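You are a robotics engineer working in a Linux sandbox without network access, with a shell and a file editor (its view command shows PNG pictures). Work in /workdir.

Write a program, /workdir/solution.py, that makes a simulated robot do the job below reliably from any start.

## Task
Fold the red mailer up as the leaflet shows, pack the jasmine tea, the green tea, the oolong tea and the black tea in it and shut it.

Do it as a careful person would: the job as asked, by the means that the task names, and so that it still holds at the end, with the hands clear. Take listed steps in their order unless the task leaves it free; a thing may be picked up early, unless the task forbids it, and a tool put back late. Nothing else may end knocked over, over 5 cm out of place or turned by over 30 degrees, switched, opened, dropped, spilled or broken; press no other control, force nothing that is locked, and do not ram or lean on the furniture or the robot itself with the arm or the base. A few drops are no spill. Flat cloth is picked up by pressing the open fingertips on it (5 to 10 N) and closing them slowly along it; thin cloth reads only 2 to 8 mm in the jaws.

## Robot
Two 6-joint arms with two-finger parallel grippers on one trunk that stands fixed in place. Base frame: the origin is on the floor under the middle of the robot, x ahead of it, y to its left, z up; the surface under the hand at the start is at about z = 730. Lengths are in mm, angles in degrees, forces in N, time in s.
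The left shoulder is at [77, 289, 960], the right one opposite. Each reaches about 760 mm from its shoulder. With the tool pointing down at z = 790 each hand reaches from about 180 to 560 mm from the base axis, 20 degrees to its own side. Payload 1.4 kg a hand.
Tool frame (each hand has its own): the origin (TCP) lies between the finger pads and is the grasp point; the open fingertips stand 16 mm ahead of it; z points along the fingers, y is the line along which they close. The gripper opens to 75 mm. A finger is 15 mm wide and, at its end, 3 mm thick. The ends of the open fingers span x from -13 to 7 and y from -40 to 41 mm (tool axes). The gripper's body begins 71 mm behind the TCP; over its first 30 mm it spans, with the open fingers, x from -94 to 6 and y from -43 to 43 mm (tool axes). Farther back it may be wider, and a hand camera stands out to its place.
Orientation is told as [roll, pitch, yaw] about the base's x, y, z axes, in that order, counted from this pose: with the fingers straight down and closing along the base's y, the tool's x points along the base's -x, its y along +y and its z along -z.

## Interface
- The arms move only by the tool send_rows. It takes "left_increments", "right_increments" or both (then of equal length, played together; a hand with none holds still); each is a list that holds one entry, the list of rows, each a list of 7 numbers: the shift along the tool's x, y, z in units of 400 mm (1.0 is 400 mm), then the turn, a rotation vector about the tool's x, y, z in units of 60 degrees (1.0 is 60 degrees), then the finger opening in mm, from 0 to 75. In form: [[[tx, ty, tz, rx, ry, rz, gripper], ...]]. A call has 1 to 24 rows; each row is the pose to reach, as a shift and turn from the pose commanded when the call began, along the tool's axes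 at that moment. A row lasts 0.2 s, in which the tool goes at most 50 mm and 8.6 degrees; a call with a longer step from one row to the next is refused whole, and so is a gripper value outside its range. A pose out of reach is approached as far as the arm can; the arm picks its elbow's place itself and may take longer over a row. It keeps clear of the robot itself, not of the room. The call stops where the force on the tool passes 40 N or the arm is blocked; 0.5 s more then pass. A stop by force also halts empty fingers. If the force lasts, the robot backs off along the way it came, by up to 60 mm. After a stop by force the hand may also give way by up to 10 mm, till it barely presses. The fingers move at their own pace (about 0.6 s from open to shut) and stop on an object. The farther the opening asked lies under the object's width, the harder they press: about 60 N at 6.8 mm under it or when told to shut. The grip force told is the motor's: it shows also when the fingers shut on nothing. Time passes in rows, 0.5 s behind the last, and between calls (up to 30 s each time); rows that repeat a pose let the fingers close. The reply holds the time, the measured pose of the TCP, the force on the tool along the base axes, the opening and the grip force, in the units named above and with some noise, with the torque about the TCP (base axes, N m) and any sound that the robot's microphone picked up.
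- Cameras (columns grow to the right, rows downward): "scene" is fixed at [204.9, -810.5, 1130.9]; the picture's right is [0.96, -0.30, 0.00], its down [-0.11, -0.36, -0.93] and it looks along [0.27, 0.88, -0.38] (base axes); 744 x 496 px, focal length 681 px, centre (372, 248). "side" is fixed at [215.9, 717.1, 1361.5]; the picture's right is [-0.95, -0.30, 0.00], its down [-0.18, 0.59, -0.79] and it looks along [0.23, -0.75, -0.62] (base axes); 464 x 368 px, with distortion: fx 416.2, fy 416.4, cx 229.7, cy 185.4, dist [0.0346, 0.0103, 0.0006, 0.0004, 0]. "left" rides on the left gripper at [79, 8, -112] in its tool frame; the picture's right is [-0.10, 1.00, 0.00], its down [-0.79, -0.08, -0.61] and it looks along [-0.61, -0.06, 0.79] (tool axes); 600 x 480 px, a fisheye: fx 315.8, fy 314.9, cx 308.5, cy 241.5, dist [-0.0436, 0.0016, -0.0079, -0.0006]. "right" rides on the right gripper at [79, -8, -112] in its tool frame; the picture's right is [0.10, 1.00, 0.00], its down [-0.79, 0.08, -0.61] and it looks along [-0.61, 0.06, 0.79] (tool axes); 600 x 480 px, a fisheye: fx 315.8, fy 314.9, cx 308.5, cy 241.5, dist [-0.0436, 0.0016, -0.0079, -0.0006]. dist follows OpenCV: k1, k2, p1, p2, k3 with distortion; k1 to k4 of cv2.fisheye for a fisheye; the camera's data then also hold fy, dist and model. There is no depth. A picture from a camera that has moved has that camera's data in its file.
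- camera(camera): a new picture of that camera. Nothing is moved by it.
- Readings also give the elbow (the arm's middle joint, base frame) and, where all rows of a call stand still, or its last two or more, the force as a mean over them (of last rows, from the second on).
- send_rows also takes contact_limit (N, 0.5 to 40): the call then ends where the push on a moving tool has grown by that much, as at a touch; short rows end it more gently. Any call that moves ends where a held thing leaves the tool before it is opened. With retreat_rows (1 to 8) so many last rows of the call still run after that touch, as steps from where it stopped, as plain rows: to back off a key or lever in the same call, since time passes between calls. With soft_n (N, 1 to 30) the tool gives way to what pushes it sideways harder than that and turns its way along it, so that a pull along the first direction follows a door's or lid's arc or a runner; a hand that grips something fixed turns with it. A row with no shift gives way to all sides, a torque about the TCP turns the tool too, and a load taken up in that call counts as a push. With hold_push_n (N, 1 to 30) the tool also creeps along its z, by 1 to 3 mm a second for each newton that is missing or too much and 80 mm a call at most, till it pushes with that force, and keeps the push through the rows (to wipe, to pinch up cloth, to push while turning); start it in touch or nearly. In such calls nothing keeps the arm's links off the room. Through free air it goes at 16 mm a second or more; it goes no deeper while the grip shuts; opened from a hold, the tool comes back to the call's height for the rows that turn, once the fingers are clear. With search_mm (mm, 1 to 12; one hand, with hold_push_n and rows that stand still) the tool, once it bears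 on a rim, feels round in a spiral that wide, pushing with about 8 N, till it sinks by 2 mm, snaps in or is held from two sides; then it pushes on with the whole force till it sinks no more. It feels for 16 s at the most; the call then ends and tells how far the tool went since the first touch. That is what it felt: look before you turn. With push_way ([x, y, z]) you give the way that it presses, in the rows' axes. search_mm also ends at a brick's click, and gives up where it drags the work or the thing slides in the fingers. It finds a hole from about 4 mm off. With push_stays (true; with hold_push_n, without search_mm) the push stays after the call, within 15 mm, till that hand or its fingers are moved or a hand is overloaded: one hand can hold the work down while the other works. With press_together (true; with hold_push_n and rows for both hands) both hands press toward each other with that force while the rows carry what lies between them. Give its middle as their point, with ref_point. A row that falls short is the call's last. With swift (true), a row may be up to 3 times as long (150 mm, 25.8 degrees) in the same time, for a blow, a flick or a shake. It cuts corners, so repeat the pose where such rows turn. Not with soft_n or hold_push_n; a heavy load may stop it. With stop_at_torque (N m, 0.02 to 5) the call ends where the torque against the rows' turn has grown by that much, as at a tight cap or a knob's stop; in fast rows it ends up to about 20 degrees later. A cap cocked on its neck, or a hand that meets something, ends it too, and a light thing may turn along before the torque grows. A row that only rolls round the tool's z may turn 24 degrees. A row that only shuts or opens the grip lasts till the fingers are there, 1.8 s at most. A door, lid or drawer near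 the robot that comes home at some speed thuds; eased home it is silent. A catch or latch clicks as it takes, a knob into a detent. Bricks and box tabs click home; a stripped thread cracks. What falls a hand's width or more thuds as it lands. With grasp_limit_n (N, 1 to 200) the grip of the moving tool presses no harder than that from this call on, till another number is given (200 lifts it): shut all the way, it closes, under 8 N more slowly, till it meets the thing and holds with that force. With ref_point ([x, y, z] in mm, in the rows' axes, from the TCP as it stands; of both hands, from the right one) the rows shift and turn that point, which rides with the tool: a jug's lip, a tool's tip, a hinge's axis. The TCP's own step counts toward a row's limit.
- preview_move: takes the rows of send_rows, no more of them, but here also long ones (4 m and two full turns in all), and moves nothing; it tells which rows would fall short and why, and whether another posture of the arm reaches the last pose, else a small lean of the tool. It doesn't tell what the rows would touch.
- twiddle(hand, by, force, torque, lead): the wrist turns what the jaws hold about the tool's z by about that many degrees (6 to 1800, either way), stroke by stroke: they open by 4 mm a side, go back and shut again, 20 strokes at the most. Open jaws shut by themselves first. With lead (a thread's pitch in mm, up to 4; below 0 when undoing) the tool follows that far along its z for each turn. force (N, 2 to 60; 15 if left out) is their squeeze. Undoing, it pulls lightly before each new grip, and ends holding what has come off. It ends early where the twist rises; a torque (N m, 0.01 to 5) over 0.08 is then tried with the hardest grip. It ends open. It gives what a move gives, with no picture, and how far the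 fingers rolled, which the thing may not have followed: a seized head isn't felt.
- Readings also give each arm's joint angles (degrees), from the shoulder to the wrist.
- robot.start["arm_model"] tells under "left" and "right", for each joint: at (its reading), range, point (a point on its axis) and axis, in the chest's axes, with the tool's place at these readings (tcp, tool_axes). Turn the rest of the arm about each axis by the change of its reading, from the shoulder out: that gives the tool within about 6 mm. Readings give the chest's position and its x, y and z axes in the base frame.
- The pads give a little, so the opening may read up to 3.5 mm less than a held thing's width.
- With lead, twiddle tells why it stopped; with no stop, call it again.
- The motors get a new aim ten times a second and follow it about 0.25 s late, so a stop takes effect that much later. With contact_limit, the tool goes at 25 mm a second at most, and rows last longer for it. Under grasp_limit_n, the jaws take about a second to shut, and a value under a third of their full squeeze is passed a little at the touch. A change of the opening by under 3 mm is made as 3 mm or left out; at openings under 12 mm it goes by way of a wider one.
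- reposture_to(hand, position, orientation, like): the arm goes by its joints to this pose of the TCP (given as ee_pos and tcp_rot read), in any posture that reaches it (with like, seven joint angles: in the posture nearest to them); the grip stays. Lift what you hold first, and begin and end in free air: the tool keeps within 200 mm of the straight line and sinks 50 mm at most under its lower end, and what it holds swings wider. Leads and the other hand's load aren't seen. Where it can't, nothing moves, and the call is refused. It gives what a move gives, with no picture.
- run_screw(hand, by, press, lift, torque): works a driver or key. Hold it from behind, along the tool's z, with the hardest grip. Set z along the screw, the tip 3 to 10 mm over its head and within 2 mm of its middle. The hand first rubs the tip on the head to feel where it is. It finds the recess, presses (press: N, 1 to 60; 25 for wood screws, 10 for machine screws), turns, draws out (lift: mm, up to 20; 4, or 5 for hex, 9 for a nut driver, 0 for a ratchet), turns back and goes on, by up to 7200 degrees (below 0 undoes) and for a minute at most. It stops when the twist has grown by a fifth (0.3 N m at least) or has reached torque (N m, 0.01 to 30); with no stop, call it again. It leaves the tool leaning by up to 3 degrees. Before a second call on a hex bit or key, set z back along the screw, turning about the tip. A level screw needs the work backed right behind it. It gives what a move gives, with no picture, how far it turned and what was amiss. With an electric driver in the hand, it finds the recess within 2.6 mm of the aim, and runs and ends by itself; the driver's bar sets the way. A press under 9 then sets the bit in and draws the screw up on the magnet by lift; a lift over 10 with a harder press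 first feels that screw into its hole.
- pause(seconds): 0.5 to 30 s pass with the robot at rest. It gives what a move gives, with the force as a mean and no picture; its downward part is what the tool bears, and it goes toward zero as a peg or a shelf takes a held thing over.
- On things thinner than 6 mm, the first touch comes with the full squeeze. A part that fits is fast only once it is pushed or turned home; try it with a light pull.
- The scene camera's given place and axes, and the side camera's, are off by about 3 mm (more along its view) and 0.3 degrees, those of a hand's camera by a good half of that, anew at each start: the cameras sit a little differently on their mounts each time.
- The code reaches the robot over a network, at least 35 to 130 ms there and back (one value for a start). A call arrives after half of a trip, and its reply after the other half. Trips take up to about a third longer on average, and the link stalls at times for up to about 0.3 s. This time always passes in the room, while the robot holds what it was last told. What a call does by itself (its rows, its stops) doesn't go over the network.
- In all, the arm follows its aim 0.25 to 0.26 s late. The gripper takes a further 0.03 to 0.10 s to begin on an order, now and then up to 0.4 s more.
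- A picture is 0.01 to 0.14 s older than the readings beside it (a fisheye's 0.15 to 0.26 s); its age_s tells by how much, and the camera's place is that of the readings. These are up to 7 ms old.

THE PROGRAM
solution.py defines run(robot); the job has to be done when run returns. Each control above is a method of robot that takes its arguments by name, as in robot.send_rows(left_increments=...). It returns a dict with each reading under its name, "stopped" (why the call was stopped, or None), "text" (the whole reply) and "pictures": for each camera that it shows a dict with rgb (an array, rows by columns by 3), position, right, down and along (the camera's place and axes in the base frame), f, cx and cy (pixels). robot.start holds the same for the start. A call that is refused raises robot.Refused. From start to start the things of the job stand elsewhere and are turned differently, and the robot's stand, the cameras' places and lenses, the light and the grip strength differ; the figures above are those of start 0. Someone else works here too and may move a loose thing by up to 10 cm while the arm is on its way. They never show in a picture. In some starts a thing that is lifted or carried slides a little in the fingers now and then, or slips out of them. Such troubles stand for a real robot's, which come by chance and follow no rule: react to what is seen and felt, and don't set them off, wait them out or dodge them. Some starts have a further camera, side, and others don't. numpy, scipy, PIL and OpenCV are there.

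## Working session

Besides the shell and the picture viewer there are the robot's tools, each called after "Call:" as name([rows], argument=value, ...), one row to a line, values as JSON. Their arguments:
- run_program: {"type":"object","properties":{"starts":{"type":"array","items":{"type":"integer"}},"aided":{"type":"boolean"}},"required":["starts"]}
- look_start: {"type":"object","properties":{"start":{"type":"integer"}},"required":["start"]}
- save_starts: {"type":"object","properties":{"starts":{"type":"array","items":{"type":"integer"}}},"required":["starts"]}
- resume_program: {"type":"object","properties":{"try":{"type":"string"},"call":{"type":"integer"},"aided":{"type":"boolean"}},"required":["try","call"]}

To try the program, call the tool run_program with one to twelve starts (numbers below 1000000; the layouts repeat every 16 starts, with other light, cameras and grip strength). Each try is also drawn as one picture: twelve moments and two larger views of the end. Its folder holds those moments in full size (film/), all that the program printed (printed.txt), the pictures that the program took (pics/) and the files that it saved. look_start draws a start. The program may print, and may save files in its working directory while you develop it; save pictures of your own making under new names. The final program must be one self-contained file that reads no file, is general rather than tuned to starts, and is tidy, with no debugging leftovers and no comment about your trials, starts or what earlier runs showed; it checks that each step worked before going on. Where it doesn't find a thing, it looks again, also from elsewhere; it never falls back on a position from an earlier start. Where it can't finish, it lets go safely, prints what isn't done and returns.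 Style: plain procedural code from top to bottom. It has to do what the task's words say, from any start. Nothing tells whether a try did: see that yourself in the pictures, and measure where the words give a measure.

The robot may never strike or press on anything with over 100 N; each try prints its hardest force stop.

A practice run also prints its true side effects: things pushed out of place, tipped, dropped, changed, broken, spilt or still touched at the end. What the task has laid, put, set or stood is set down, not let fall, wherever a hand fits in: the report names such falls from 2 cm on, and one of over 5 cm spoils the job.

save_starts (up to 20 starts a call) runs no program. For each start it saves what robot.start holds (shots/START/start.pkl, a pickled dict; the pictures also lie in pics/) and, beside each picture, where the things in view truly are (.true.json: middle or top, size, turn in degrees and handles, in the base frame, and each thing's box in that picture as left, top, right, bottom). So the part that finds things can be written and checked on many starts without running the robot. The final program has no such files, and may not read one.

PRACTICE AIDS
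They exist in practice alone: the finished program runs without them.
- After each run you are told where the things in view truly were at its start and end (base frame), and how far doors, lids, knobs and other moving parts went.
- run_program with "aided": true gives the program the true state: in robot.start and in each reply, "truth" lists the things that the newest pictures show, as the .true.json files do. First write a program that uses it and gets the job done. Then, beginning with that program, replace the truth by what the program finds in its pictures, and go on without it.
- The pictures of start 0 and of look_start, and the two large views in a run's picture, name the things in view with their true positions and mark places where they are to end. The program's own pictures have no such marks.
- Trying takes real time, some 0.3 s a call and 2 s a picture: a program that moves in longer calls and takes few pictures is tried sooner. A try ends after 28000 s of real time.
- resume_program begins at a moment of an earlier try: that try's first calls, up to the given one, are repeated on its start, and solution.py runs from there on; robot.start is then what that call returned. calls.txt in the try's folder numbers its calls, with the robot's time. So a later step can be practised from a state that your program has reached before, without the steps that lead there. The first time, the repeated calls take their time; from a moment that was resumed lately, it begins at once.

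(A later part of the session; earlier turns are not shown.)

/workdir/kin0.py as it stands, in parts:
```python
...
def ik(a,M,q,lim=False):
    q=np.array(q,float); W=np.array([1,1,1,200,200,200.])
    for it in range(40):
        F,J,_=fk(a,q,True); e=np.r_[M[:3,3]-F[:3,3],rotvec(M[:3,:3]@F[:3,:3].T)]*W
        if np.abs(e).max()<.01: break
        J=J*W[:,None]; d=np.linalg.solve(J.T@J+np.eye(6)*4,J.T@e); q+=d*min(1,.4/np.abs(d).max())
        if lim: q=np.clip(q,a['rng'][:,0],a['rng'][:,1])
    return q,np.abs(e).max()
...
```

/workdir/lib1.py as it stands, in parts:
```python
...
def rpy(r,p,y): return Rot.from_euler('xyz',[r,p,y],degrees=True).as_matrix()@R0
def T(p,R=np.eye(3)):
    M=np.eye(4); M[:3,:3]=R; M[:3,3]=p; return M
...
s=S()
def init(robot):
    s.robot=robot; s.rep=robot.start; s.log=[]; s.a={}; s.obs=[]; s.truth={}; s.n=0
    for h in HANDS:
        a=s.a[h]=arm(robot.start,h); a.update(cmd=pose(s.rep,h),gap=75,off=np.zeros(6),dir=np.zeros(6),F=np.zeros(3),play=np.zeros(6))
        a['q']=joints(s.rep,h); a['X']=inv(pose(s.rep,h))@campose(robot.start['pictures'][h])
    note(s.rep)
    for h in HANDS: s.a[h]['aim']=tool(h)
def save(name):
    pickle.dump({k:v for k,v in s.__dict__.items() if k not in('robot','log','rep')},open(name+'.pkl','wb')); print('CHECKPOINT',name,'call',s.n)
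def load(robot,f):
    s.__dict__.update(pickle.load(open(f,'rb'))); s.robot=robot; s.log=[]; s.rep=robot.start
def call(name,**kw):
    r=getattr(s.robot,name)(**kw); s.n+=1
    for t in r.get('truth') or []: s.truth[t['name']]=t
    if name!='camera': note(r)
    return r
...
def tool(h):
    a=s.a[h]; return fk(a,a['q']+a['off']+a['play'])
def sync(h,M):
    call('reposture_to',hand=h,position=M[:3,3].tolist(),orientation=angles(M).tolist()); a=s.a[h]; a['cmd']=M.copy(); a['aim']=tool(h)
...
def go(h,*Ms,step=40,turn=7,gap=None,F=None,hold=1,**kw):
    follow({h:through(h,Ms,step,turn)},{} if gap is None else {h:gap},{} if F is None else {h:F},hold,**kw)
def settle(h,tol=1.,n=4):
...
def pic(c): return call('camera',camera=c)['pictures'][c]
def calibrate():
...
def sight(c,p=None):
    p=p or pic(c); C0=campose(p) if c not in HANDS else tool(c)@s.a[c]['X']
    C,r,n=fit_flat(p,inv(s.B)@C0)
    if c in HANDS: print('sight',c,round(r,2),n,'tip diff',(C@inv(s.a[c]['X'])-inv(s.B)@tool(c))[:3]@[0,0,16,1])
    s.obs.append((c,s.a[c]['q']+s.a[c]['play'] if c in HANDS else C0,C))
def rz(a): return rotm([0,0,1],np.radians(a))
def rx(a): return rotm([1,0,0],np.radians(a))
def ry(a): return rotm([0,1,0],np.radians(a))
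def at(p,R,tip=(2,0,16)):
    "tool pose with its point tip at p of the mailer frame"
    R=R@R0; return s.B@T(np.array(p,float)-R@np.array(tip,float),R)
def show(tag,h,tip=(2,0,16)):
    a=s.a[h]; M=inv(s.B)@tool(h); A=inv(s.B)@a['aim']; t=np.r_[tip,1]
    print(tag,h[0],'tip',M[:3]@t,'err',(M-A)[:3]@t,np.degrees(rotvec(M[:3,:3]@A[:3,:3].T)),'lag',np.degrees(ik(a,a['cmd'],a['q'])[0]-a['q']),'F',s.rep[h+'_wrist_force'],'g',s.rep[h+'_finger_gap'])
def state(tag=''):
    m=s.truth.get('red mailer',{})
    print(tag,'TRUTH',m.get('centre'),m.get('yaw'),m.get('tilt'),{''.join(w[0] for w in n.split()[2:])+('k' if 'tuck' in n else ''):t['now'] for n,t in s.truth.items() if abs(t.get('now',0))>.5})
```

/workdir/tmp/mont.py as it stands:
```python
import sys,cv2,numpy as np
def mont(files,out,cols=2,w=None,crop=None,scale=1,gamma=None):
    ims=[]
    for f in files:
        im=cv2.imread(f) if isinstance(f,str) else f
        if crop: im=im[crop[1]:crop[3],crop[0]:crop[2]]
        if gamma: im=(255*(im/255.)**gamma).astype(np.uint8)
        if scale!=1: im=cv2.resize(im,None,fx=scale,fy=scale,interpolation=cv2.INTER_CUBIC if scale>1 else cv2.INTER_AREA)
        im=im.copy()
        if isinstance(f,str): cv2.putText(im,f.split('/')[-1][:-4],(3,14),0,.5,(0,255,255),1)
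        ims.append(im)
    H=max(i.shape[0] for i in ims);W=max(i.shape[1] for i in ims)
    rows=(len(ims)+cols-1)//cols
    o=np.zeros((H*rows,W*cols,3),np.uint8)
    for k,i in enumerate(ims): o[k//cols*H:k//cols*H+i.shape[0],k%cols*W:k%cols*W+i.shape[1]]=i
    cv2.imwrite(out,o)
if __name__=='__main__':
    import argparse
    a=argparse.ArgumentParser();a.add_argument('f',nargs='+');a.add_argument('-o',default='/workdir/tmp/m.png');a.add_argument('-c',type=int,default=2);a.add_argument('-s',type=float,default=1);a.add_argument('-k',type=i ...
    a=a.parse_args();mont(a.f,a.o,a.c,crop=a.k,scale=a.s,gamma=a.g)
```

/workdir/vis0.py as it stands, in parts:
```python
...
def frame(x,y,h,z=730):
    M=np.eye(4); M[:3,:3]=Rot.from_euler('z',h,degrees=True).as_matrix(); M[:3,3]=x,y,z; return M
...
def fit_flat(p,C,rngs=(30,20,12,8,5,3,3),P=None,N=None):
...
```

Call:
run_program(starts=[0], aided=true)

```text
start 0: the program crashed; ended at 10 s after 11 calls; force stops 0; side effects: none; picture: runs/006_start0/film.png
truly, at the start (base frame, mm): red mailer middle [413.0, -2.0, 731.0], turned -88.0 degrees; jasmine tea middle [325.0, 313.0, 740.0], turned -120.0 degrees; red mailer inside top [417.0, -2.0, 732.0], turned -88.0 degrees; green tea middle [300.0, -216.0, 740.0], turned 145.0 degrees; oolong tea middle [523.0, 220.0, 740.0], turned 164.0 degrees; black tea middle [454.0, -304.0, 740.0], turned 18.0 degrees; red mailer right inner wall middle [420.0, -187.0, 731.0], turned to 0.0 degrees (shut 90.0, open 0.0); red mailer right front ear middle [333.0, -119.0, 731.0], turned to -0.0 degrees (shut 90.0, open 0.0); red mailer right wall top middle [419.0, -155.0, 731.0], turned to 0.0 degrees (shut 90.0, open 0.0); red mailer right outer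 wall middle [418.0, -123.0, 731.0], turned to -0.0 degrees (shut 90.0, open 0.0); red mailer left front ear middle [325.0, 109.0, 731.0], turned to -0.0 degrees (shut 90.0, open 0.0); red mailer left outer wall middle [408.0, 119.0, 731.0], turned to -0.0 degrees (shut 90.0, open 0.0); red mailer front wall middle [328.0, -5.0, 731.0], turned to 0.0 degrees (shut 90.0, open 0.0); red mailer left wall top middle [407.0, 151.0, 731.0], turned to 0.0 degrees (shut 90.0, open 0.0); red mailer left inner wall middle [406.0, 183.0, 731.0], turned to 0.0 degrees (shut 90.0, open 0.0); red mailer right back ear middle [501.0, -113.0, 731.0], turned to 0.0 degrees (shut 90.0, open 0.0)
truly, at the end (base frame, mm): red mailer middle [413.0, -2.0, 731.0], turned -88.0 degrees; jasmine tea middle [325.0, 313.0, 740.0], turned -120.0 degrees; red mailer inside top [417.0, -2.0, 732.0], turned -88.0 degrees; green tea middle [300.0, -216.0, 740.0], turned 145.0 degrees; oolong tea middle [523.0, 220.0, 740.0], turned 164.0 degrees; black tea middle [454.0, -304.0, 740.0], turned 18.0 degrees; red mailer left outer wall middle [408.0, 119.0, 731.0], turned to -0.0 degrees (shut 90.0, open 0.0); red mailer right front ear middle [333.0, -119.0, 731.0], turned to -0.0 degrees (shut 90.0, open 0.0); red mailer front wall middle [328.0, -5.0, 731.0], turned to 0.0 degrees (shut 90.0, open 0.0); red mailer back wall middle [499.0, 1.0, 731.0], turned to -0.0 degrees (shut 90.0, open 0.0); red mailer left wall top middle [407.0, 151.0, 731.0], turned to 0.0 degrees (shut 90.0, open 0.0); red mailer left front ear middle [325.0, 109.0, 731.0], turned to -0.0 degrees (shut 90.0, open 0.0); red mailer right wall top middle [419.0, -155.0, 731.0], turned to 0.0 degrees (shut 90.0, open 0.0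); red mailer left back ear middle [493.0, 115.0, 731.0], turned to 0.0 degrees (shut 90.0, open 0.0); red mailer right outer wall middle [418.0, -123.0, 731.0], turned to -0.0 degrees (shut 90.0, open 0.0); red mailer right inner wall middle [420.0, -187.0, 731.0], turned to 0.0 degrees (shut 90.0, open 0.0)
truly, parts that move: red mailer right inner wall turns from 90 (shut) to 0 (open) degrees: 0 at the start, 0 to 0 on the way, 0 at the end; red mailer right front ear turns from 90 (shut) to 0 (open) degrees: -0 at the start, -0 to -0 on the way, -0 at the end; red mailer right wall top turns from 90 (shut) to 0 (open) degrees: 0 at the start, 0 to 0 on the way, 0 at the end; red mailer right outer wall turns from 90 (shut) to 0 (open) degrees: -0 at the start, -0 to -0 on the way, -0 at the end; red mailer left front ear turns from 90 (shut) to 0 (open) degrees: -0 at the start, -0 to -0 on the way, -0 at the end; red mailer left outer wall turns from 90 (shut) to 0 (open) degrees: -0 at the start, -0 to -0 on the way, -0 at the end; red mailer front wall turns from 90 (shut) to 0 (open) degrees: 0 at the start, 0 to 0 on the way, 0 at the end; red mailer left wall top turns from 90 (shut) to 0 (open) degrees: 0 at the start, 0 to 0 on the way, 0 at the end
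sight left 0.15 289 tip diff [ 0.5 -3.7  1.7]
sight right 0.12 284 tip diff [ 1.5 -3.8 -1.4]
calib [ 1.7 -2.1  1.8 -2.8  1.9 -0.4  0.2  0.9 -0.8  1.   2.   0.5] [413.   -3.4   2.1] rms 0.52
sight left 0.17 219 tip diff [ 0.   1.4 -0.5]
sight right 0.12 185 tip diff [0.4 0.3 1. ]
calib [ 1.6 -2.2  2.  -3.   1.8 -0.5  0.2  1.1 -1.2  1.3  2.   0.4] [413.1  -3.7   2.1] rms 0.53
a l tip [-2.  49.4 48.5] err [-2.  -0.6 -1.5] [0.  0.1 0.1] lag [ 0.2  1.4 -1.3  1.1 -0.7 -1.1] F [-6.6, 5.8, 0.3] g 0.0
a l tip [-0.7 50.1 50.1] err [-0.7  0.1  0.1] [ 0.1  0.1 -0.2] lag [-0.4  0.5  1.  -1.2  0.5  0.9] F [-1.4, -0.4, 1.4] g 0.0
sight left 0.16 221 tip diff [-1.1  1.  -5. ]
  ! 11 right hand out of reach, approached as far as the arm can: row 5 (row 5: the arm would meet the other arm; short by 16.0 mm and 7.0 degrees)
Traceback (most recent call last):
  File "solution.py", line 11, in run
    go('right',at([-60,-120,60],rz(60)),hold=3); show('a','right'); settle('right'); show('a','right'); sight('right'); calibrate()
    ~~^^^^^^^^^^^^^^^^^^^^^^^^^^^^^^^^^^^^^^^^^
  File "/workdir/lib1.py", line 88, in go
    follow({h:through(h,Ms,step,turn)},{} if gap is None else {h:gap},{} if F is None else {h:F},hold,**kw)
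    ~~~~~~^^^^^^^^^^^^^^^^^^^^^^^^^^^^^^^^^^^^^^^^^^^^^^^^^^^^^^^^^^^^^^^^^^^^^^^^^^^^^^^^^^^^^^^^^^^^^^^^^
  File "/workdir/lib1.py", line 80, in follow
    send(cmds,G,**kw)
    ~~~~^^^^^^^^^^^^^
  File "/workdir/lib1.py", line 62, in send
    if r['stopped'] or 'short by' in r['text']: raise RuntimeError('stopped')
                                                ^^^^^^^^^^^^^^^^^^^^^^^^^^^^^
RuntimeError: stopped
```

```bash
cd /workdir; cat $(ls -d runs/* | tail -1)/printed.txt | head -30
```

```text
sight left 0.15 289 tip diff [ 0.5 -3.7  1.7]
sight right 0.12 284 tip diff [ 1.5 -3.8 -1.4]
calib [ 1.7 -2.1  1.8 -2.8  1.9 -0.4  0.2  0.9 -0.8  1.   2.   0.5] [413.   -3.4   2.1] rms 0.52
sight left 0.17 219 tip diff [ 0.   1.4 -0.5]
sight right 0.12 185 tip diff [0.4 0.3 1. ]
calib [ 1.6 -2.2  2.  -3.   1.8 -0.5  0.2  1.1 -1.2  1.3  2.   0.4] [413.1  -3.7   2.1] rms 0.53
a l tip [-2.  49.4 48.5] err [-2.  -0.6 -1.5] [0.  0.1 0.1] lag [ 0.2  1.4 -1.3  1.1 -0.7 -1.1] F [-6.6, 5.8, 0.3] g 0.0
a l tip [-0.7 50.1 50.1] err [-0.7  0.1  0.1] [ 0.1  0.1 -0.2] lag [-0.4  0.5  1.  -1.2  0.5  0.9] F [-1.4, -0.4, 1.4] g 0.0
sight left 0.16 221 tip diff [-1.1  1.  -5. ]
  ! 11 right hand out of reach, approached as far as the arm can: row 5 (row 5: the arm would meet the other arm; short by 16.0 mm and 7.0 degrees)
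Traceback (most recent call last):
  File "solution.py", line 11, in run
    go('right',at([-60,-120,60],rz(60)),hold=3); show('a','right'); settle('right'); show('a','right'); sight('right'); calibrate()
    ~~^^^^^^^^^^^^^^^^^^^^^^^^^^^^^^^^^^^^^^^^^
  File "/workdir/lib1.py", line 88, in go
    follow({h:through(h,Ms,step,turn)},{} if gap is None else {h:gap},{} if F is None else {h:F},hold,**kw)
    ~~~~~~^^^^^^^^^^^^^^^^^^^^^^^^^^^^^^^^^^^^^^^^^^^^^^^^^^^^^^^^^^^^^^^^^^^^^^^^^^^^^^^^^^^^^^^^^^^^^^^^^
  File "/workdir/lib1.py", line 80, in follow
    send(cmds,G,**kw)
    ~~~~^^^^^^^^^^^^^
  File "/workdir/lib1.py", line 62, in send
    if r['stopped'] or 'short by' in r['text']: raise RuntimeError('stopped')
                                                ^^^^^^^^^^^^^^^^^^^^^^^^^^^^^
RuntimeError: stopped
```

```bash
cd /workdir; cat > solution.py <<'E'
import sys,os; sys.path.insert(0,'/workdir')
from lib1 import *
def run(robot):
    init(robot); s.B=frame(413,-2,2.3)
    for c in ('scene','side','left','right'): sight(c,robot.start['pictures'][c])
    calibrate()
    sync('left',T([340,170,860],rpy(0,0,-30))); sync('right',T([340,-170,860],rpy(0,0,30)))
    call('pause',seconds=.5)
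    sight('left');sight('right');calibrate()
    go('left',at([0,50,50],rz(-20)),gap=0,hold=3); settle('left'); show('a','left'); sight('left')
    go('right',at([-80,-150,40],rx(20),(2,-37.5,16)),hold=3); settle('right'); show('a','right'); sight('right'); calibrate()
    go('left',at([0,50,10],rz(-20)),step=10,hold=2); show('b','left'); settle('left'); show('b','left'); sight('left');calibrate()
    go('left',at([0,50,2],rz(-20)),step=3,F=[0,0,-10],hold=2); show('c','left'); sight('left')
    for F in ([3,0,-15],[-3,0,-15],[0,3,-15],[0,-3,-15],[0,0,-25],[0,0,-10]):
        go('left',s.a['left']['aim'],F=F,hold=3); show(F,'left'); print('   ',s.rep['left_ft_torque'],s.rep['left_joint angles'])
    sight('left')
    save('c1')
    t=(2,-37.5,16)
    go('right',at([-80,-150,8],rx(20),t),step=10,hold=3); settle('right'); show('a','right',t); sight('right'); calibrate()
    go('right',at([-80,-150,0],rx(20),t),step=3,hold=3,F=[0,0,-2]);show('down','right',t); sight('right')
    go('right',at([-80,-141,0],rx(20),t),step=2,hold=3,F=[0,2.5,-1]);show('in','right',t); sight('right');state()
    for a in (5,10,20,30):
        go('right',at([-80,-89-52*np.cos(np.radians(a)),52*np.sin(np.radians(a))],rx(20),t),step=2,hold=3,F=[0,2,0]);show(a,'right',t); pic('right');state()
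    pic('scene'); state()
E
```

```text
(no output)
```

Call:
run_program(starts=[0], aided=true)

```text
start 0: the program ran to its end; ended at 49 s after 49 calls; force stops 0; side effects: present is still touched; picture: runs/007_start0/film.png
truly, at the start (base frame, mm): red mailer middle [413.0, -2.0, 731.0], turned -88.0 degrees; jasmine tea middle [325.0, 313.0, 740.0], turned -120.0 degrees; red mailer inside top [417.0, -2.0, 732.0], turned -88.0 degrees; green tea middle [300.0, -216.0, 740.0], turned 145.0 degrees; oolong tea middle [523.0, 220.0, 740.0], turned 164.0 degrees; black tea middle [454.0, -304.0, 740.0], turned 18.0 degrees; red mailer right inner wall middle [420.0, -187.0, 731.0], turned to 0.0 degrees (shut 90.0, open 0.0); red mailer right front ear middle [333.0, -119.0, 731.0], turned to -0.0 degrees (shut 90.0, open 0.0); red mailer right wall top middle [419.0, -155.0, 731.0], turned to 0.0 degrees (shut 90.0, open 0.0); red mailer right outer wall middle [418.0, -123.0, 731.0], turned to -0.0 degrees (shut 90.0, open 0.0); red mailer left front ear middle [325.0, 109.0, 731.0], turned to -0.0 degrees (shut 90.0, open 0.0); red mailer left outer wall middle [408.0, 119.0, 731.0], turned to -0.0 degrees (shut 90.0, open 0.0); red mailer front wall middle [328.0, -5.0, 731.0], turned to 0.0 degrees (shut 90.0, open 0.0); red mailer left wall top middle [407.0, 151.0, 731.0], turned to 0.0 degrees (shut 90.0, open 0.0); red mailer left inner wall middle [406.0, 183.0, 731.0], turned to 0.0 degrees (shut 90.0, open 0.0); red mailer right back ear middle [501.0, -113.0, 731.0], turned to 0.0 degrees (shut 90.0, open 0.0)
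truly, at the end (base frame, mm): red mailer middle [413.0, -2.0, 731.0], turned -88.0 degrees; jasmine tea middle [325.0, 313.0, 740.0], turned -120.0 degrees; red mailer inside top [417.0, -2.0, 732.0], turned -88.0 degrees; green tea middle [300.0, -216.0, 740.0], turned 145.0 degrees; oolong tea middle [523.0, 220.0, 740.0], turned 164.0 degrees; black tea middle [454.0, -304.0, 740.0], turned 18.0 degrees; red mailer right front ear middle [333.0, -119.0, 731.0], turned to 0.0 degrees (shut 90.0, open 0.0); red mailer left outer wall middle [408.0, 119.0, 731.0], turned to 0.0 degrees (shut 90.0, open 0.0); red mailer right outer wall middle [418.0, -123.0, 731.0], turned to -0.0 degrees (shut 90.0, open 0.0); red mailer back wall middle [499.0, 1.0, 731.0], turned to 0.0 degrees (shut 90.0, open 0.0); red mailer front wall middle [328.0, -5.0, 731.0], turned to 0.0 degrees (shut 90.0, open 0.0); red mailer right wall top middle [419.0, -155.0, 731.0], turned to -0.0 degrees (shut 90.0, open 0.0); red mailer left back ear middle [493.0, 115.0, 731.0], turned to 0.0 degrees (shut 90.0, open 0.0); red mailer left wall top middle [407.0, 151.0, 731.0], turned to -0.0 degrees (shut 90.0, open 0.0); red mailer left front ear middle [325.0, 109.0, 731.0], turned to 0.0 degrees (shut 90.0, open 0.0); red mailer right inner wall middle [420.0, -187.0, 731.0], turned to 0.0 degrees (shut 90.0, open 0.0)
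truly, parts that move: red mailer right inner wall turns from 90 (shut) to 0 (open) degrees: 0 at the start, 0 to 0 on the way, 0 at the end; red mailer right front ear turns from 90 (shut) to 0 (open) degrees: -0 at the start, -0 to -0 on the way, 0 at the end; red mailer right wall top turns from 90 (shut) to 0 (open) degrees: 0 at the start, 0 to 0 on the way, -0 at the end; red mailer right outer wall turns from 90 (shut) to 0 (open) degrees: -0 at the start, -0 to -0 on the way, -0 at the end; red mailer left front ear turns from 90 (shut) to 0 (open) degrees: -0 at the start, -0 to -0 on the way, 0 at the end; red mailer left outer wall turns from 90 (shut) to 0 (open) degrees: -0 at the start, -0 to -0 on the way, 0 at the end; red mailer front wall turns from 90 (shut) to 0 (open) degrees: 0 at the start, 0 to 0 on the way, 0 at the end; red mailer left wall top turns from 90 (shut) to 0 (open) degrees: 0 at the start, 0 to 0 on the way, -0 at the end
, 88.0, 17.2]
[-3, 0, -15] l tip [ 0.8 48.4  2.9] err [ 0.8 -1.6  0.9] [-0.5  0.2  0.2] lag [ 0.1  6.1  2.3 -1.3 -0.8  0.9] F [-2.5, 2.4, 17.2] g 0.0
    [-0.03, -0.18, -0.08] [32.5, 62.0, 0.0, 64.9, 55.9, 87.7, 17.2]
[0, 3, -15] l tip [ 2.2 48.7  2.7] err [ 2.2 -1.3  0.7] [-0.3  0.1  0.3] lag [-0.9  5.7  2.6 -2.6  2.7 -0.1] F [-5.3, 0.7, 18.0] g 0.0
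    [-0.03, -0.21, -0.07] [32.3, 62.3, 0.0, 64.5, 56.1, 88.0, 17.2]
[0, -3, -15] l tip [ 1.9 47.2  3.1] err [ 1.9 -2.8  1.1] [-0.7  0.3  0.5] lag [ 0.2  5.2  1.9 -7.3 -1.4  1.2] F [-6.0, 5.6, 18.0] g 0.0
    [0.06, -0.24, -0.1] [32.6, 62.3, 0.0, 64.3, 56.2, 87.4, 17.4]
[0, 0, -25] l tip [ 1.6 48.2  1.7] err [ 1.6 -1.8 -0.3] [-0.5  0.2  0.5] lag [-0.2  8.3  3.5 -7.2  1.3  0.5] F [-1.4, 1.4, 27.4] g 0.0
    [-0.01, -0.22, -0.12] [32.3, 62.4, 0.0, 64.5, 56.1, 87.9, 17.4]
[0, 0, -10] l tip [ 2.  47.9  3.4] err [ 2.  -2.1  1.4] [-0.5  0.2  0.5] lag [-0.2  3.9  1.6 -3.9  0.4  0.6] F [-2.2, 1.2, 13.1] g 0.0
    [-0.02, -0.17, -0.02] [32.4, 62.3, 0.0, 64.3, 56.2, 87.7, 17.4]
sight left 0.15 193 tip diff [-0.1  0.7  0.5]
CHECKPOINT c1 call 32
a r tip [ -79.8 -150.7    8.3] err [ 0.2 -0.7  0.3] [-0.   0.1  0. ] lag [ 0.5 -0.8 -0.7 -1.4 -0.3  1. ] F [-0.8, -2.2, -1.9] g 75.0
sight right 0.12 138 tip diff [-0.2 -0.6  1. ]
calib [ 1.4 -0.9  0.7 -2.8  1.7 -0.9 -0.5  1.6 -2.   1.7  2.1 -0.1] [417.5  -6.7   1.9] rms 0.73
down r tip [ -85.2 -152.3   -1.8] err [-5.2 -2.3 -1.8] [-0.3  1.   0. ] lag [ 0.5  1.5  0.9 -1.6 -0.   0.7] F [1.8, -1.5, 6.2] g 75.0
sight right 0.12 134 tip diff [ 0.9 -0.2  2.3]
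in r tip [ -80.7 -141.8   -1.3] err [-0.7 -0.8 -1.3] [-0.5  0.3 -0.3] lag [ 0.8  1.1 -0.8 -2.3 -1.3  1. ] F [-3.2, -4.4, 2.4] g 75.0
sight right 0.13 138 tip diff [ 0.5 -1.9  1.7]
 TRUTH [413.0, -2.0, 731.0] -88.0 0 {}
5 r tip [ -76.1 -138.4    4.3] err [ 3.9  2.4 -0.2] [ 0.  -0.9 -0.2] lag [ 0.5 -1.5 -1.   0.7 -1.   0.8] F [0.2, -1.7, -4.3] g 75.0
 TRUTH [413.0, -2.0, 731.0] -88.0 0 {}
10 r tip [ -76.3 -138.     8.4] err [ 3.7  2.2 -0.6] [ 0.  -0.9 -0.2] lag [ 0.5 -1.5 -1.1  0.8 -1.   0.8] F [0.4, -0.4, -3.7] g 75.0
 TRUTH [413.0, -2.0, 731.0] -88.0 0 {}
20 r tip [ -75.9 -135.8   17.1] err [ 4.1  2.1 -0.7] [ 0.1 -0.9 -0.2] lag [ 0.5 -1.6 -1.   0.8 -1.   0.9] F [0.1, -0.8, -4.5] g 75.0
 TRUTH [413.0, -2.0, 731.0] -88.0 0 {}
30 r tip [ -76.3 -131.7   25.1] err [ 3.7  2.3 -0.9] [ 0.1 -0.8 -0.2] lag [ 0.5 -1.6 -1.   0.8 -0.9  0.8] F [0.2, -1.4, -4.7] g 75.0
 TRUTH [413.0, -2.0, 731.0] -88.0 0 {}
 TRUTH [413.0, -2.0, 731.0] -88.0 0 {}
```

```bash
cd /workdir; cat $(ls -d runs/* | tail -1)/printed.txt | head -36
```

```text
sight left 0.15 289 tip diff [ 0.5 -3.7  1.7]
sight right 0.12 284 tip diff [ 1.5 -3.8 -1.4]
calib [ 1.7 -2.1  1.8 -2.8  1.9 -0.4  0.2  0.9 -0.8  1.   2.   0.5] [413.   -3.4   2.1] rms 0.52
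sight left 0.18 220 tip diff [ 0.   1.4 -0.5]
sight right 0.12 185 tip diff [0.3 0.2 1. ]
calib [ 1.6 -2.2  2.  -3.   1.8 -0.5  0.2  1.1 -1.1  1.3  2.1  0.4] [413.1  -3.7   2.1] rms 0.52
a l tip [ 1.9 48.6 51.4] err [ 1.9 -1.4  1.4] [-0.2 -0.4 -0.1] lag [-0.3  0.8 -0.5 -0.6  0.5  0.6] F [-7.7, 4.0, 0.8] g 0.0
sight left 0.15 224 tip diff [-1.6  3.7 -5.3]
a r tip [ -82.4 -115.7   52.8] err [-2.4 -0.9 -0. ] [-0.1  0.5  0.1] lag [-0.1  1.1 -0.4  0.8 -0.3 -0.6] F [-3.5, -0.9, 1.0] g 75.0
sight right 0.17 169 tip diff [ 1.3 -0.5  1.4]
calib [ 1.5 -1.1  0.8 -2.7  1.7 -0.8 -0.3  1.5 -1.8  1.5  2.1  0. ] [416.5  -5.9   2. ] rms 0.74
b l tip [-0.4 51.7 10.7] err [-0.4  1.7  0.7] [ 0.3 -0.   0.4] lag [ 0.4  1.6  0.6 -0.9  0.5  0.5] F [-1.3, 1.1, 2.7] g 0.0
b l tip [-0.6 49.8  9.3] err [-0.6 -0.2 -0.7] [ 0.   0.1 -0.2] lag [-0.3 -0.9 -0.6 -0.5 -0.4  0.8] F [3.5, -2.2, -1.1] g 0.0
sight left 0.16 199 tip diff [-1.   1.5 -2.3]
calib [ 1.4 -0.8  0.5 -2.6  1.8 -0.8 -0.5  1.6 -2.   1.6  2.1 -0.1] [417.6  -6.5   2. ] rms 0.76
c l tip [ 2.  47.8  3.2] err [ 2.  -2.2  1.2] [-0.5 -0.2  0.1] lag [-0.3  4.3  0.9 -3.2  0.2  0.7] F [-8.3, 4.8, 12.5] g 0.0
sight left 0.16 194 tip diff [-0.   0.8  0.7]
[3, 0, -15] l tip [ 2.9 47.7  3.1] err [ 2.9 -2.3  1.1] [-0.5 -0.3  0.2] lag [-0.8  5.3  1.2 -7.8  2.1  0.4] F [-4.0, 0.3, 17.6] g 0.0
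    [0.06, -0.03, -0.04] [32.4, 62.0, 0.0, 64.9, 55.5, 88.0, 17.2]
[-3, 0, -15] l tip [ 0.8 48.4  2.9] err [ 0.8 -1.6  0.9] [-0.5  0.2  0.2] lag [ 0.1  6.1  2.3 -1.3 -0.8  0.9] F [-2.5, 2.4, 17.2] g 0.0
    [-0.03, -0.18, -0.08] [32.5, 62.0, 0.0, 64.9, 55.9, 87.7, 17.2]
[0, 3, -15] l tip [ 2.2 48.7  2.7] err [ 2.2 -1.3  0.7] [-0.3  0.1  0.3] lag [-0.9  5.7  2.6 -2.6  2.7 -0.1] F [-5.3, 0.7, 18.0] g 0.0
    [-0.03, -0.21, -0.07] [32.3, 62.3, 0.0, 64.5, 56.1, 88.0, 17.2]
[0, -3, -15] l tip [ 1.9 47.2  3.1] err [ 1.9 -2.8  1.1] [-0.7  0.3  0.5] lag [ 0.2  5.2  1.9 -7.3 -1.4  1.2] F [-6.0, 5.6, 18.0] g 0.0
    [0.06, -0.24, -0.1] [32.6, 62.3, 0.0, 64.3, 56.2, 87.4, 17.4]
[0, 0, -25] l tip [ 1.6 48.2  1.7] err [ 1.6 -1.8 -0.3] [-0.5  0.2  0.5] lag [-0.2  8.3  3.5 -7.2  1.3  0.5] F [-1.4, 1.4, 27.4] g 0.0
    [-0.01, -0.22, -0.12] [32.3, 62.4, 0.0, 64.5, 56.1, 87.9, 17.4]
[0, 0, -10] l tip [ 2.  47.9  3.4] err [ 2.  -2.1  1.4] [-0.5  0.2  0.5] lag [-0.2  3.9  1.6 -3.9  0.4  0.6] F [-2.2, 1.2, 13.1] g 0.0
    [-0.02, -0.17, -0.02] [32.4, 62.3, 0.0, 64.3, 56.2, 87.7, 17.4]
sight left 0.15 193 tip diff [-0.1  0.7  0.5]
CHECKPOINT c1 call 32
a r tip [ -79.8 -150.7    8.3] err [ 0.2 -0.7  0.3] [-0.   0.1  0. ] lag [ 0.5 -0.8 -0.7 -1.4 -0.3  1. ] F [-0.8, -2.2, -1.9] g 75.0
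sight right 0.12 138 tip diff [-0.2 -0.6  1. ]
calib [ 1.4 -0.9  0.7 -2.8  1.7 -0.9 -0.5  1.6 -2.   1.7  2.1 -0.1] [417.5  -6.7   1.9] rms 0.73
down r tip [ -85.2 -152.3   -1.8] err [-5.2 -2.3 -1.8] [-0.3  1.   0. ] lag [ 0.5  1.5  0.9 -1.6 -0.   0.7] F [1.8, -1.5, 6.2] g 75.0
sight right 0.12 134 tip diff [ 0.9 -0.2  2.3]
```

```bash
cd /workdir/runs/007_start0/pics; ls | grep -v json | tr '\n' ' '; python3 /workdir/tmp/mont.py $(ls *_right.png | tail -7 | head -4) -k 150 120 330 280 -s 4 -g 0.7
```

```text
000_left.png 000_right.png 000_scene.png 000_side.png 004_left.png 005_right.png 012_left.png 019_right.png 026_left.png 029_left.png 037_left.png 042_right.png 044_right.png 047_right.png 049_right.png 051_right.png 054_right.png 056_right.png 057_scene.png 
```

View /workdir/tmp/m.png

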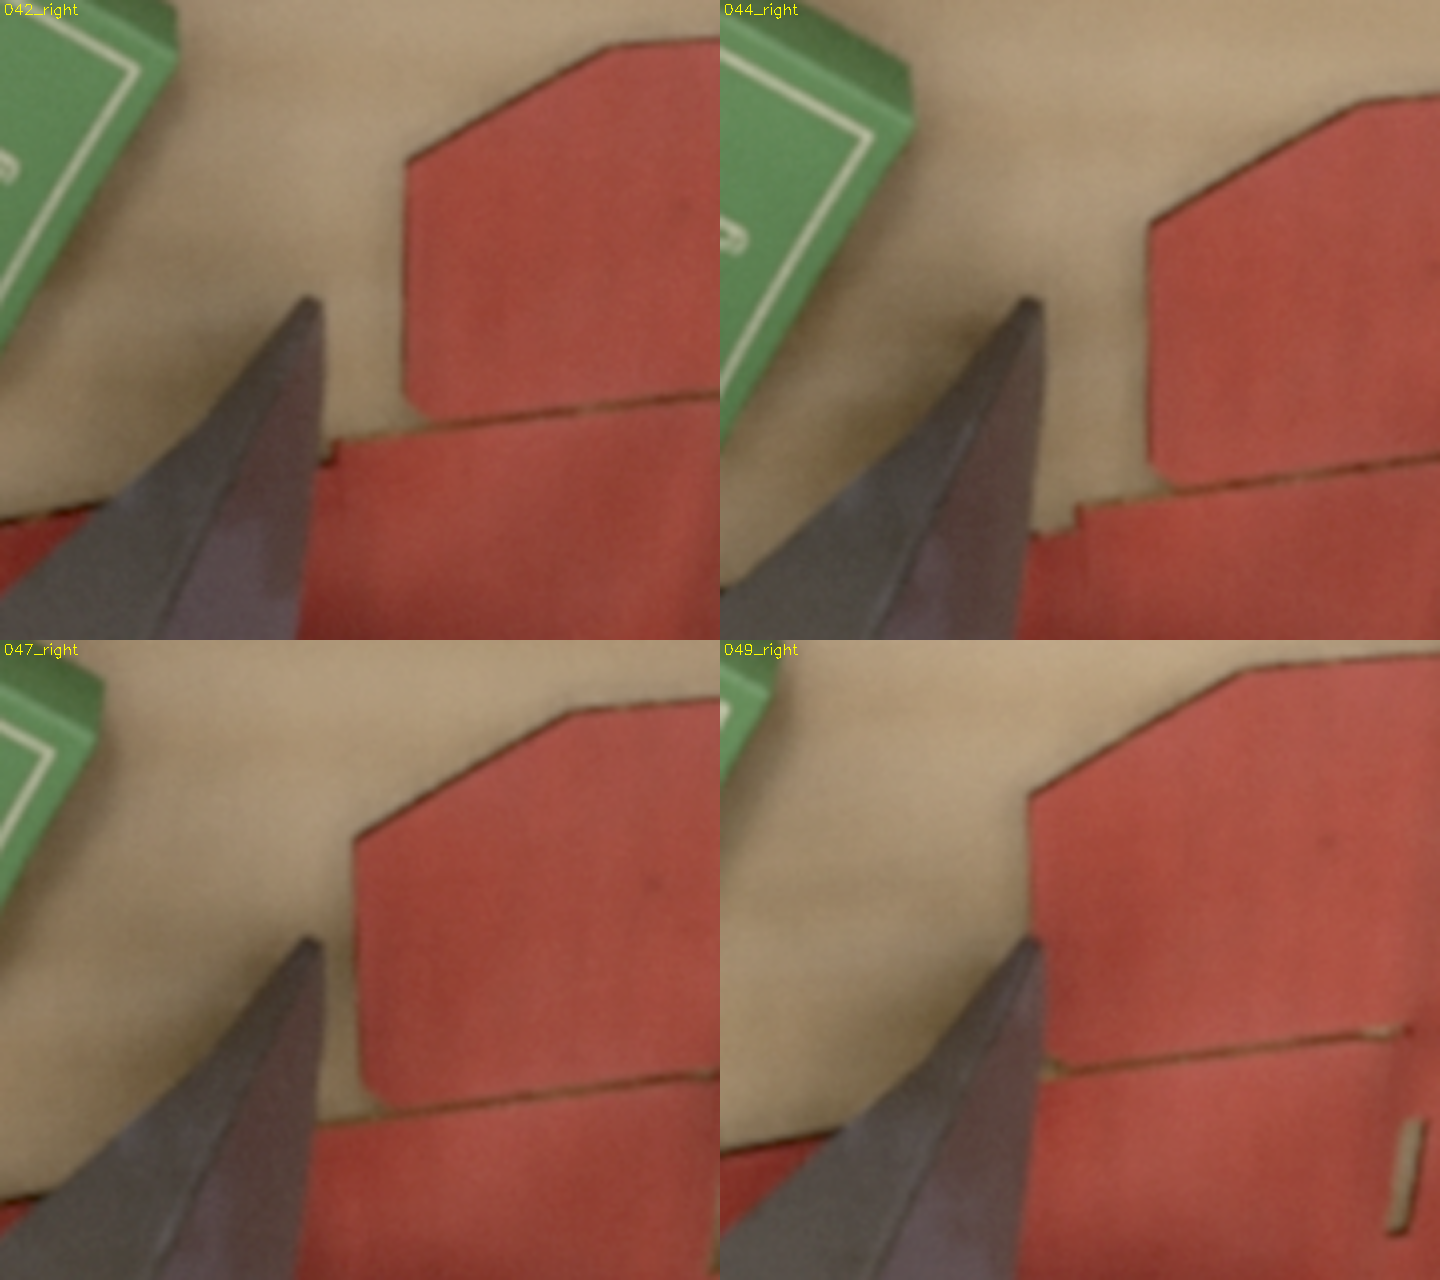

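```bash
cd /workdir; sed -n '30,34p' runs/007_start0/calls.txt; cat > solution.py <<'E'
import sys,os; sys.path.insert(0,'/workdir')
from lib1 import *
def run(robot):
    load(robot,'/workdir/runs/007_start0/c1.pkl')
    t=(2,-37.5,16)
    go('right',at([-80,-147,8],rx(20),t),step=10,hold=3); settle('right')
    go('right',at([-80,-147,0],rx(20),t),step=3,hold=3,F=[0,0,-1]);show('down','right',t)
    go('right',at([-80,-141,0],rx(20),t),step=2,hold=3,F=[0,7,-1]);show('in','right',t); sight('right');state()
    for a in (3,6,10,20,30):
        go('right',at([-80,-89-52*np.cos(np.radians(a)),52*np.sin(np.radians(a))],rx(20),t),step=1.5,hold=2,F=[0,6,0]);show(a,'right',t); pic('right');state()
    pic('scene')
E
```

```text
30 30.8 s send_rows
31 32.1 s send_rows
32 32.2 s camera
33 34.2 s send_rows
34 35.1 s send_rows
```

Call:
resume_program(try="007_start0", call=32, aided=true)

```text
start 0: the program ran to its end; ended at 50 s after 18 calls; force stops 0; side effects: present is still touched; picture: runs/008_start0/film.png
truly, at the start (base frame, mm): red mailer middle [413.0, -2.0, 731.0], turned -88.0 degrees; jasmine tea middle [325.0, 313.0, 740.0], turned -120.0 degrees; red mailer inside top [417.0, -2.0, 732.0], turned -88.0 degrees; green tea middle [300.0, -216.0, 740.0], turned 145.0 degrees; oolong tea middle [523.0, 220.0, 740.0], turned 164.0 degrees; black tea middle [454.0, -304.0, 740.0], turned 18.0 degrees; red mailer right inner wall middle [420.0, -187.0, 731.0], turned to 0.0 degrees (shut 90.0, open 0.0); red mailer right front ear middle [333.0, -119.0, 731.0], turned to -0.0 degrees (shut 90.0, open 0.0); red mailer right wall top middle [419.0, -155.0, 731.0], turned to 0.0 degrees (shut 90.0, open 0.0); red mailer right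 outer wall middle [418.0, -123.0, 731.0], turned to -0.0 degrees (shut 90.0, open 0.0); red mailer left front ear middle [325.0, 109.0, 731.0], turned to -0.0 degrees (shut 90.0, open 0.0); red mailer left outer wall middle [408.0, 119.0, 731.0], turned to -0.0 degrees (shut 90.0, open 0.0); red mailer front wall middle [328.0, -5.0, 731.0], turned to 0.0 degrees (shut 90.0, open 0.0); red mailer left wall top middle [407.0, 151.0, 731.0], turned to 0.0 degrees (shut 90.0, open 0.0); red mailer left inner wall middle [406.0, 183.0, 731.0], turned to 0.0 degrees (shut 90.0, open 0.0); red mailer right back ear middle [501.0, -113.0, 731.0], turned to 0.0 degrees (shut 90.0, open 0.0)
truly, at the end (base frame, mm): red mailer middle [412.0, 0.0, 731.0], turned -89.0 degrees; jasmine tea middle [325.0, 313.0, 740.0], turned -120.0 degrees; red mailer inside top [416.0, 0.0, 732.0], turned -89.0 degrees; green tea middle [300.0, -216.0, 740.0], turned 145.0 degrees; oolong tea middle [523.0, 220.0, 740.0], turned 164.0 degrees; black tea middle [454.0, -304.0, 740.0], turned 18.0 degrees; red mailer right front ear middle [329.0, -115.0, 731.0], turned to -0.0 degrees (shut 90.0, open 0.0); red mailer left outer wall middle [411.0, 121.0, 731.0], turned to 0.0 degrees (shut 90.0, open 0.0); red mailer back wall middle [498.0, 1.0, 731.0], turned to 0.0 degrees (shut 90.0, open 0.0); red mailer right outer wall middle [413.0, -122.0, 731.0], turned to -0.0 degrees (shut 90.0, open 0.0); red mailer front wall middle [327.0, -1.0, 731.0], turned to 0.0 degrees (shut 90.0, open 0.0); red mailer left back ear middle [495.0, 115.0, 731.0], turned to 0.0 degrees (shut 90.0, open 0.0); red mailer left wall top middle [410.0, 153.0, 731.0], turned to -0.0 degrees (shut 90.0, open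 0.0); red mailer left front ear middle [327.0, 113.0, 731.0], turned to 0.0 degrees (shut 90.0, open 0.0); red mailer right wall top middle [414.0, -154.0, 731.0], turned to 0.0 degrees (shut 90.0, open 0.0); red mailer right inner wall middle [414.0, -185.0, 731.0], turned to 0.0 degrees (shut 90.0, open 0.0)
truly, parts that move: red mailer right inner wall turns from 90 (shut) to 0 (open) degrees: 0 at the start, 0 to 0 on the way, 0 at the end; red mailer right front ear turns from 90 (shut) to 0 (open) degrees: -0 at the start, -0 to 0.1 on the way, -0 at the end; red mailer right wall top turns from 90 (shut) to 0 (open) degrees: 0 at the start, 0 to 0 on the way, 0 at the end; red mailer right outer wall turns from 90 (shut) to 0 (open) degrees: -0 at the start, -0 to -0 on the way, -0 at the end; red mailer left front ear turns from 90 (shut) to 0 (open) degrees: -0 at the start, -0 to -0 on the way, 0 at the end; red mailer left outer wall turns from 90 (shut) to 0 (open) degrees: -0 at the start, -0 to -0 on the way, 0 at the end; red mailer front wall turns from 90 (shut) to 0 (open) degrees: 0 at the start, 0 to 0 on the way, 0 at the end; red mailer left wall top turns from 90 (shut) to 0 (open) degrees: 0 at the start, 0 to 0 on the way, -0 at the end
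down r tip [ -85.2 -147.9   -1.8] err [-5.2 -0.9 -1.8] [-0.2  0.8  0.2] lag [-0.6  1.4  0.5 -1.1 -0.4 -0.7] F [0.0, 0.6, 5.3] g 75.0
in r tip [ -80.5 -133.7   -0.3] err [-0.5  7.3 -0.3] [1.8 0.1 0.1] lag [ 1.5  1.  -1.6 -3.3 -4.3  1.9] F [-3.9, -7.9, 1.2] g 75.0
sight right 0.11 141 tip diff [ 3.9 -6.   1.4]
 TRUTH [412.0, 0.0, 731.0] -89.0 0 {}
3 r tip [ -79.1 -118.3    9.1] err [ 0.9 22.6  6.4] [ 4.6 -0.1  0.6] lag [ 0.3 -1.3 -1.1 -0.7 -1.4  0.8] F [0.3, -1.5, -4.1] g 75.0
 TRUTH [412.0, 0.0, 731.0] -89.0 0 {}
6 r tip [ -76.9 -117.1   10.7] err [ 3.1 23.6  5.3] [ 4.8 -0.4  0.5] lag [ 0.3 -1.6 -1.  -0.2 -1.3  0.7] F [0.0, -1.3, -4.0] g 75.0
 TRUTH [412.0, 0.0, 731.0] -89.0 0 {}
10 r tip [ -74.5 -116.    14.5] err [ 5.5 24.2  5.4] [ 5.1 -1.1  0.4] lag [ 0.4 -1.4 -1.2  0.6 -1.3  0.7] F [0.8, -0.7, -4.3] g 75.0
 TRUTH [412.0, 0.0, 731.0] -89.0 0 {}
20 r tip [ -73.3 -112.5   22.5] err [ 6.7 25.4  4.7] [ 5.2 -1.3  0.4] lag [ 0.4 -1.6 -1.1  1.  -1.3  0.6] F [0.7, -1.8, -4.7] g 75.0
 TRUTH [412.0, 0.0, 731.0] -89.0 0 {}
30 r tip [ -73.5 -109.3   30.8] err [ 6.5 24.7  4.8] [ 5.3 -1.3  0.5] lag [ 0.5 -1.5 -1.2  1.  -1.2  0.8] F [0.2, -0.8, -4.5] g 75.0
 TRUTH [412.0, 0.0, 731.0] -89.0 0 {}
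```

```bash
cd /workdir; cat > solution.py <<'E'
import sys,os; sys.path.insert(0,'/workdir')
from lib1 import *
def local(h):
    p=pic(h); C,r,n=fit_flat(p,inv(s.B)@tool(h)@s.a[h]['X'],rngs=(20,12,8,5,3,3)); M=s.B@C@inv(s.a[h]['X']); a=s.a[h]
    print('local',round(r,2),n,(inv(s.B)@(M-tool(h)))[:3]@[0,0,16,1])
    a['off']=ik(a,M,a['q'])[0]-a['q']-a['play']
def run(robot):
    load(robot,'/workdir/runs/007_start0/c1.pkl')
    go('left',at([0,50,25],rz(-20)),F=[0,0,0]); go('left',at([-75,45,25],rz(0)),gap=75,hold=3); settle('left')
    go('left',at([-75,45,2],rz(0)),step=5,hold=1);go('left',at([-75,45,2],rz(0)),F=[0,0,-15],hold=2)
    t=(2,-37.5,16)
    for lean,pitch,f in ((0,0,4),(7,0,4),(-7,0,4),(3,15,4),(3,-15,4),(45,0,4)):
        R=ry(pitch)@rx(lean); t=(2+5*np.sign(-pitch),-37.5,16)
        go('right',at([-80,-148,25],R,t),hold=2)
        go('right',at([-80,-148,6],R,t),step=10,hold=3); settle('right'); local('right')
        go('right',at([-80,-146,0],R,t),step=3,hold=2,F=[0,0,-1])
        go('right',at([-80,-141,0],R,t),step=2,hold=3,F=[0,f+1,-1]);show(('in',lean,pitch,f),'right',t)
        for a in (2,5,12):
            go('right',at([-80,-89-52*np.cos(np.radians(a)),52*np.sin(np.radians(a))],R,t),step=1,hold=1,F=[0,f,0]);show(a,'right',t); pic('right');state()
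        go('right',at([-80,-150,25],R,t),F=[0,0,0])
    pic('scene')
E
```

```text
(no output)
```

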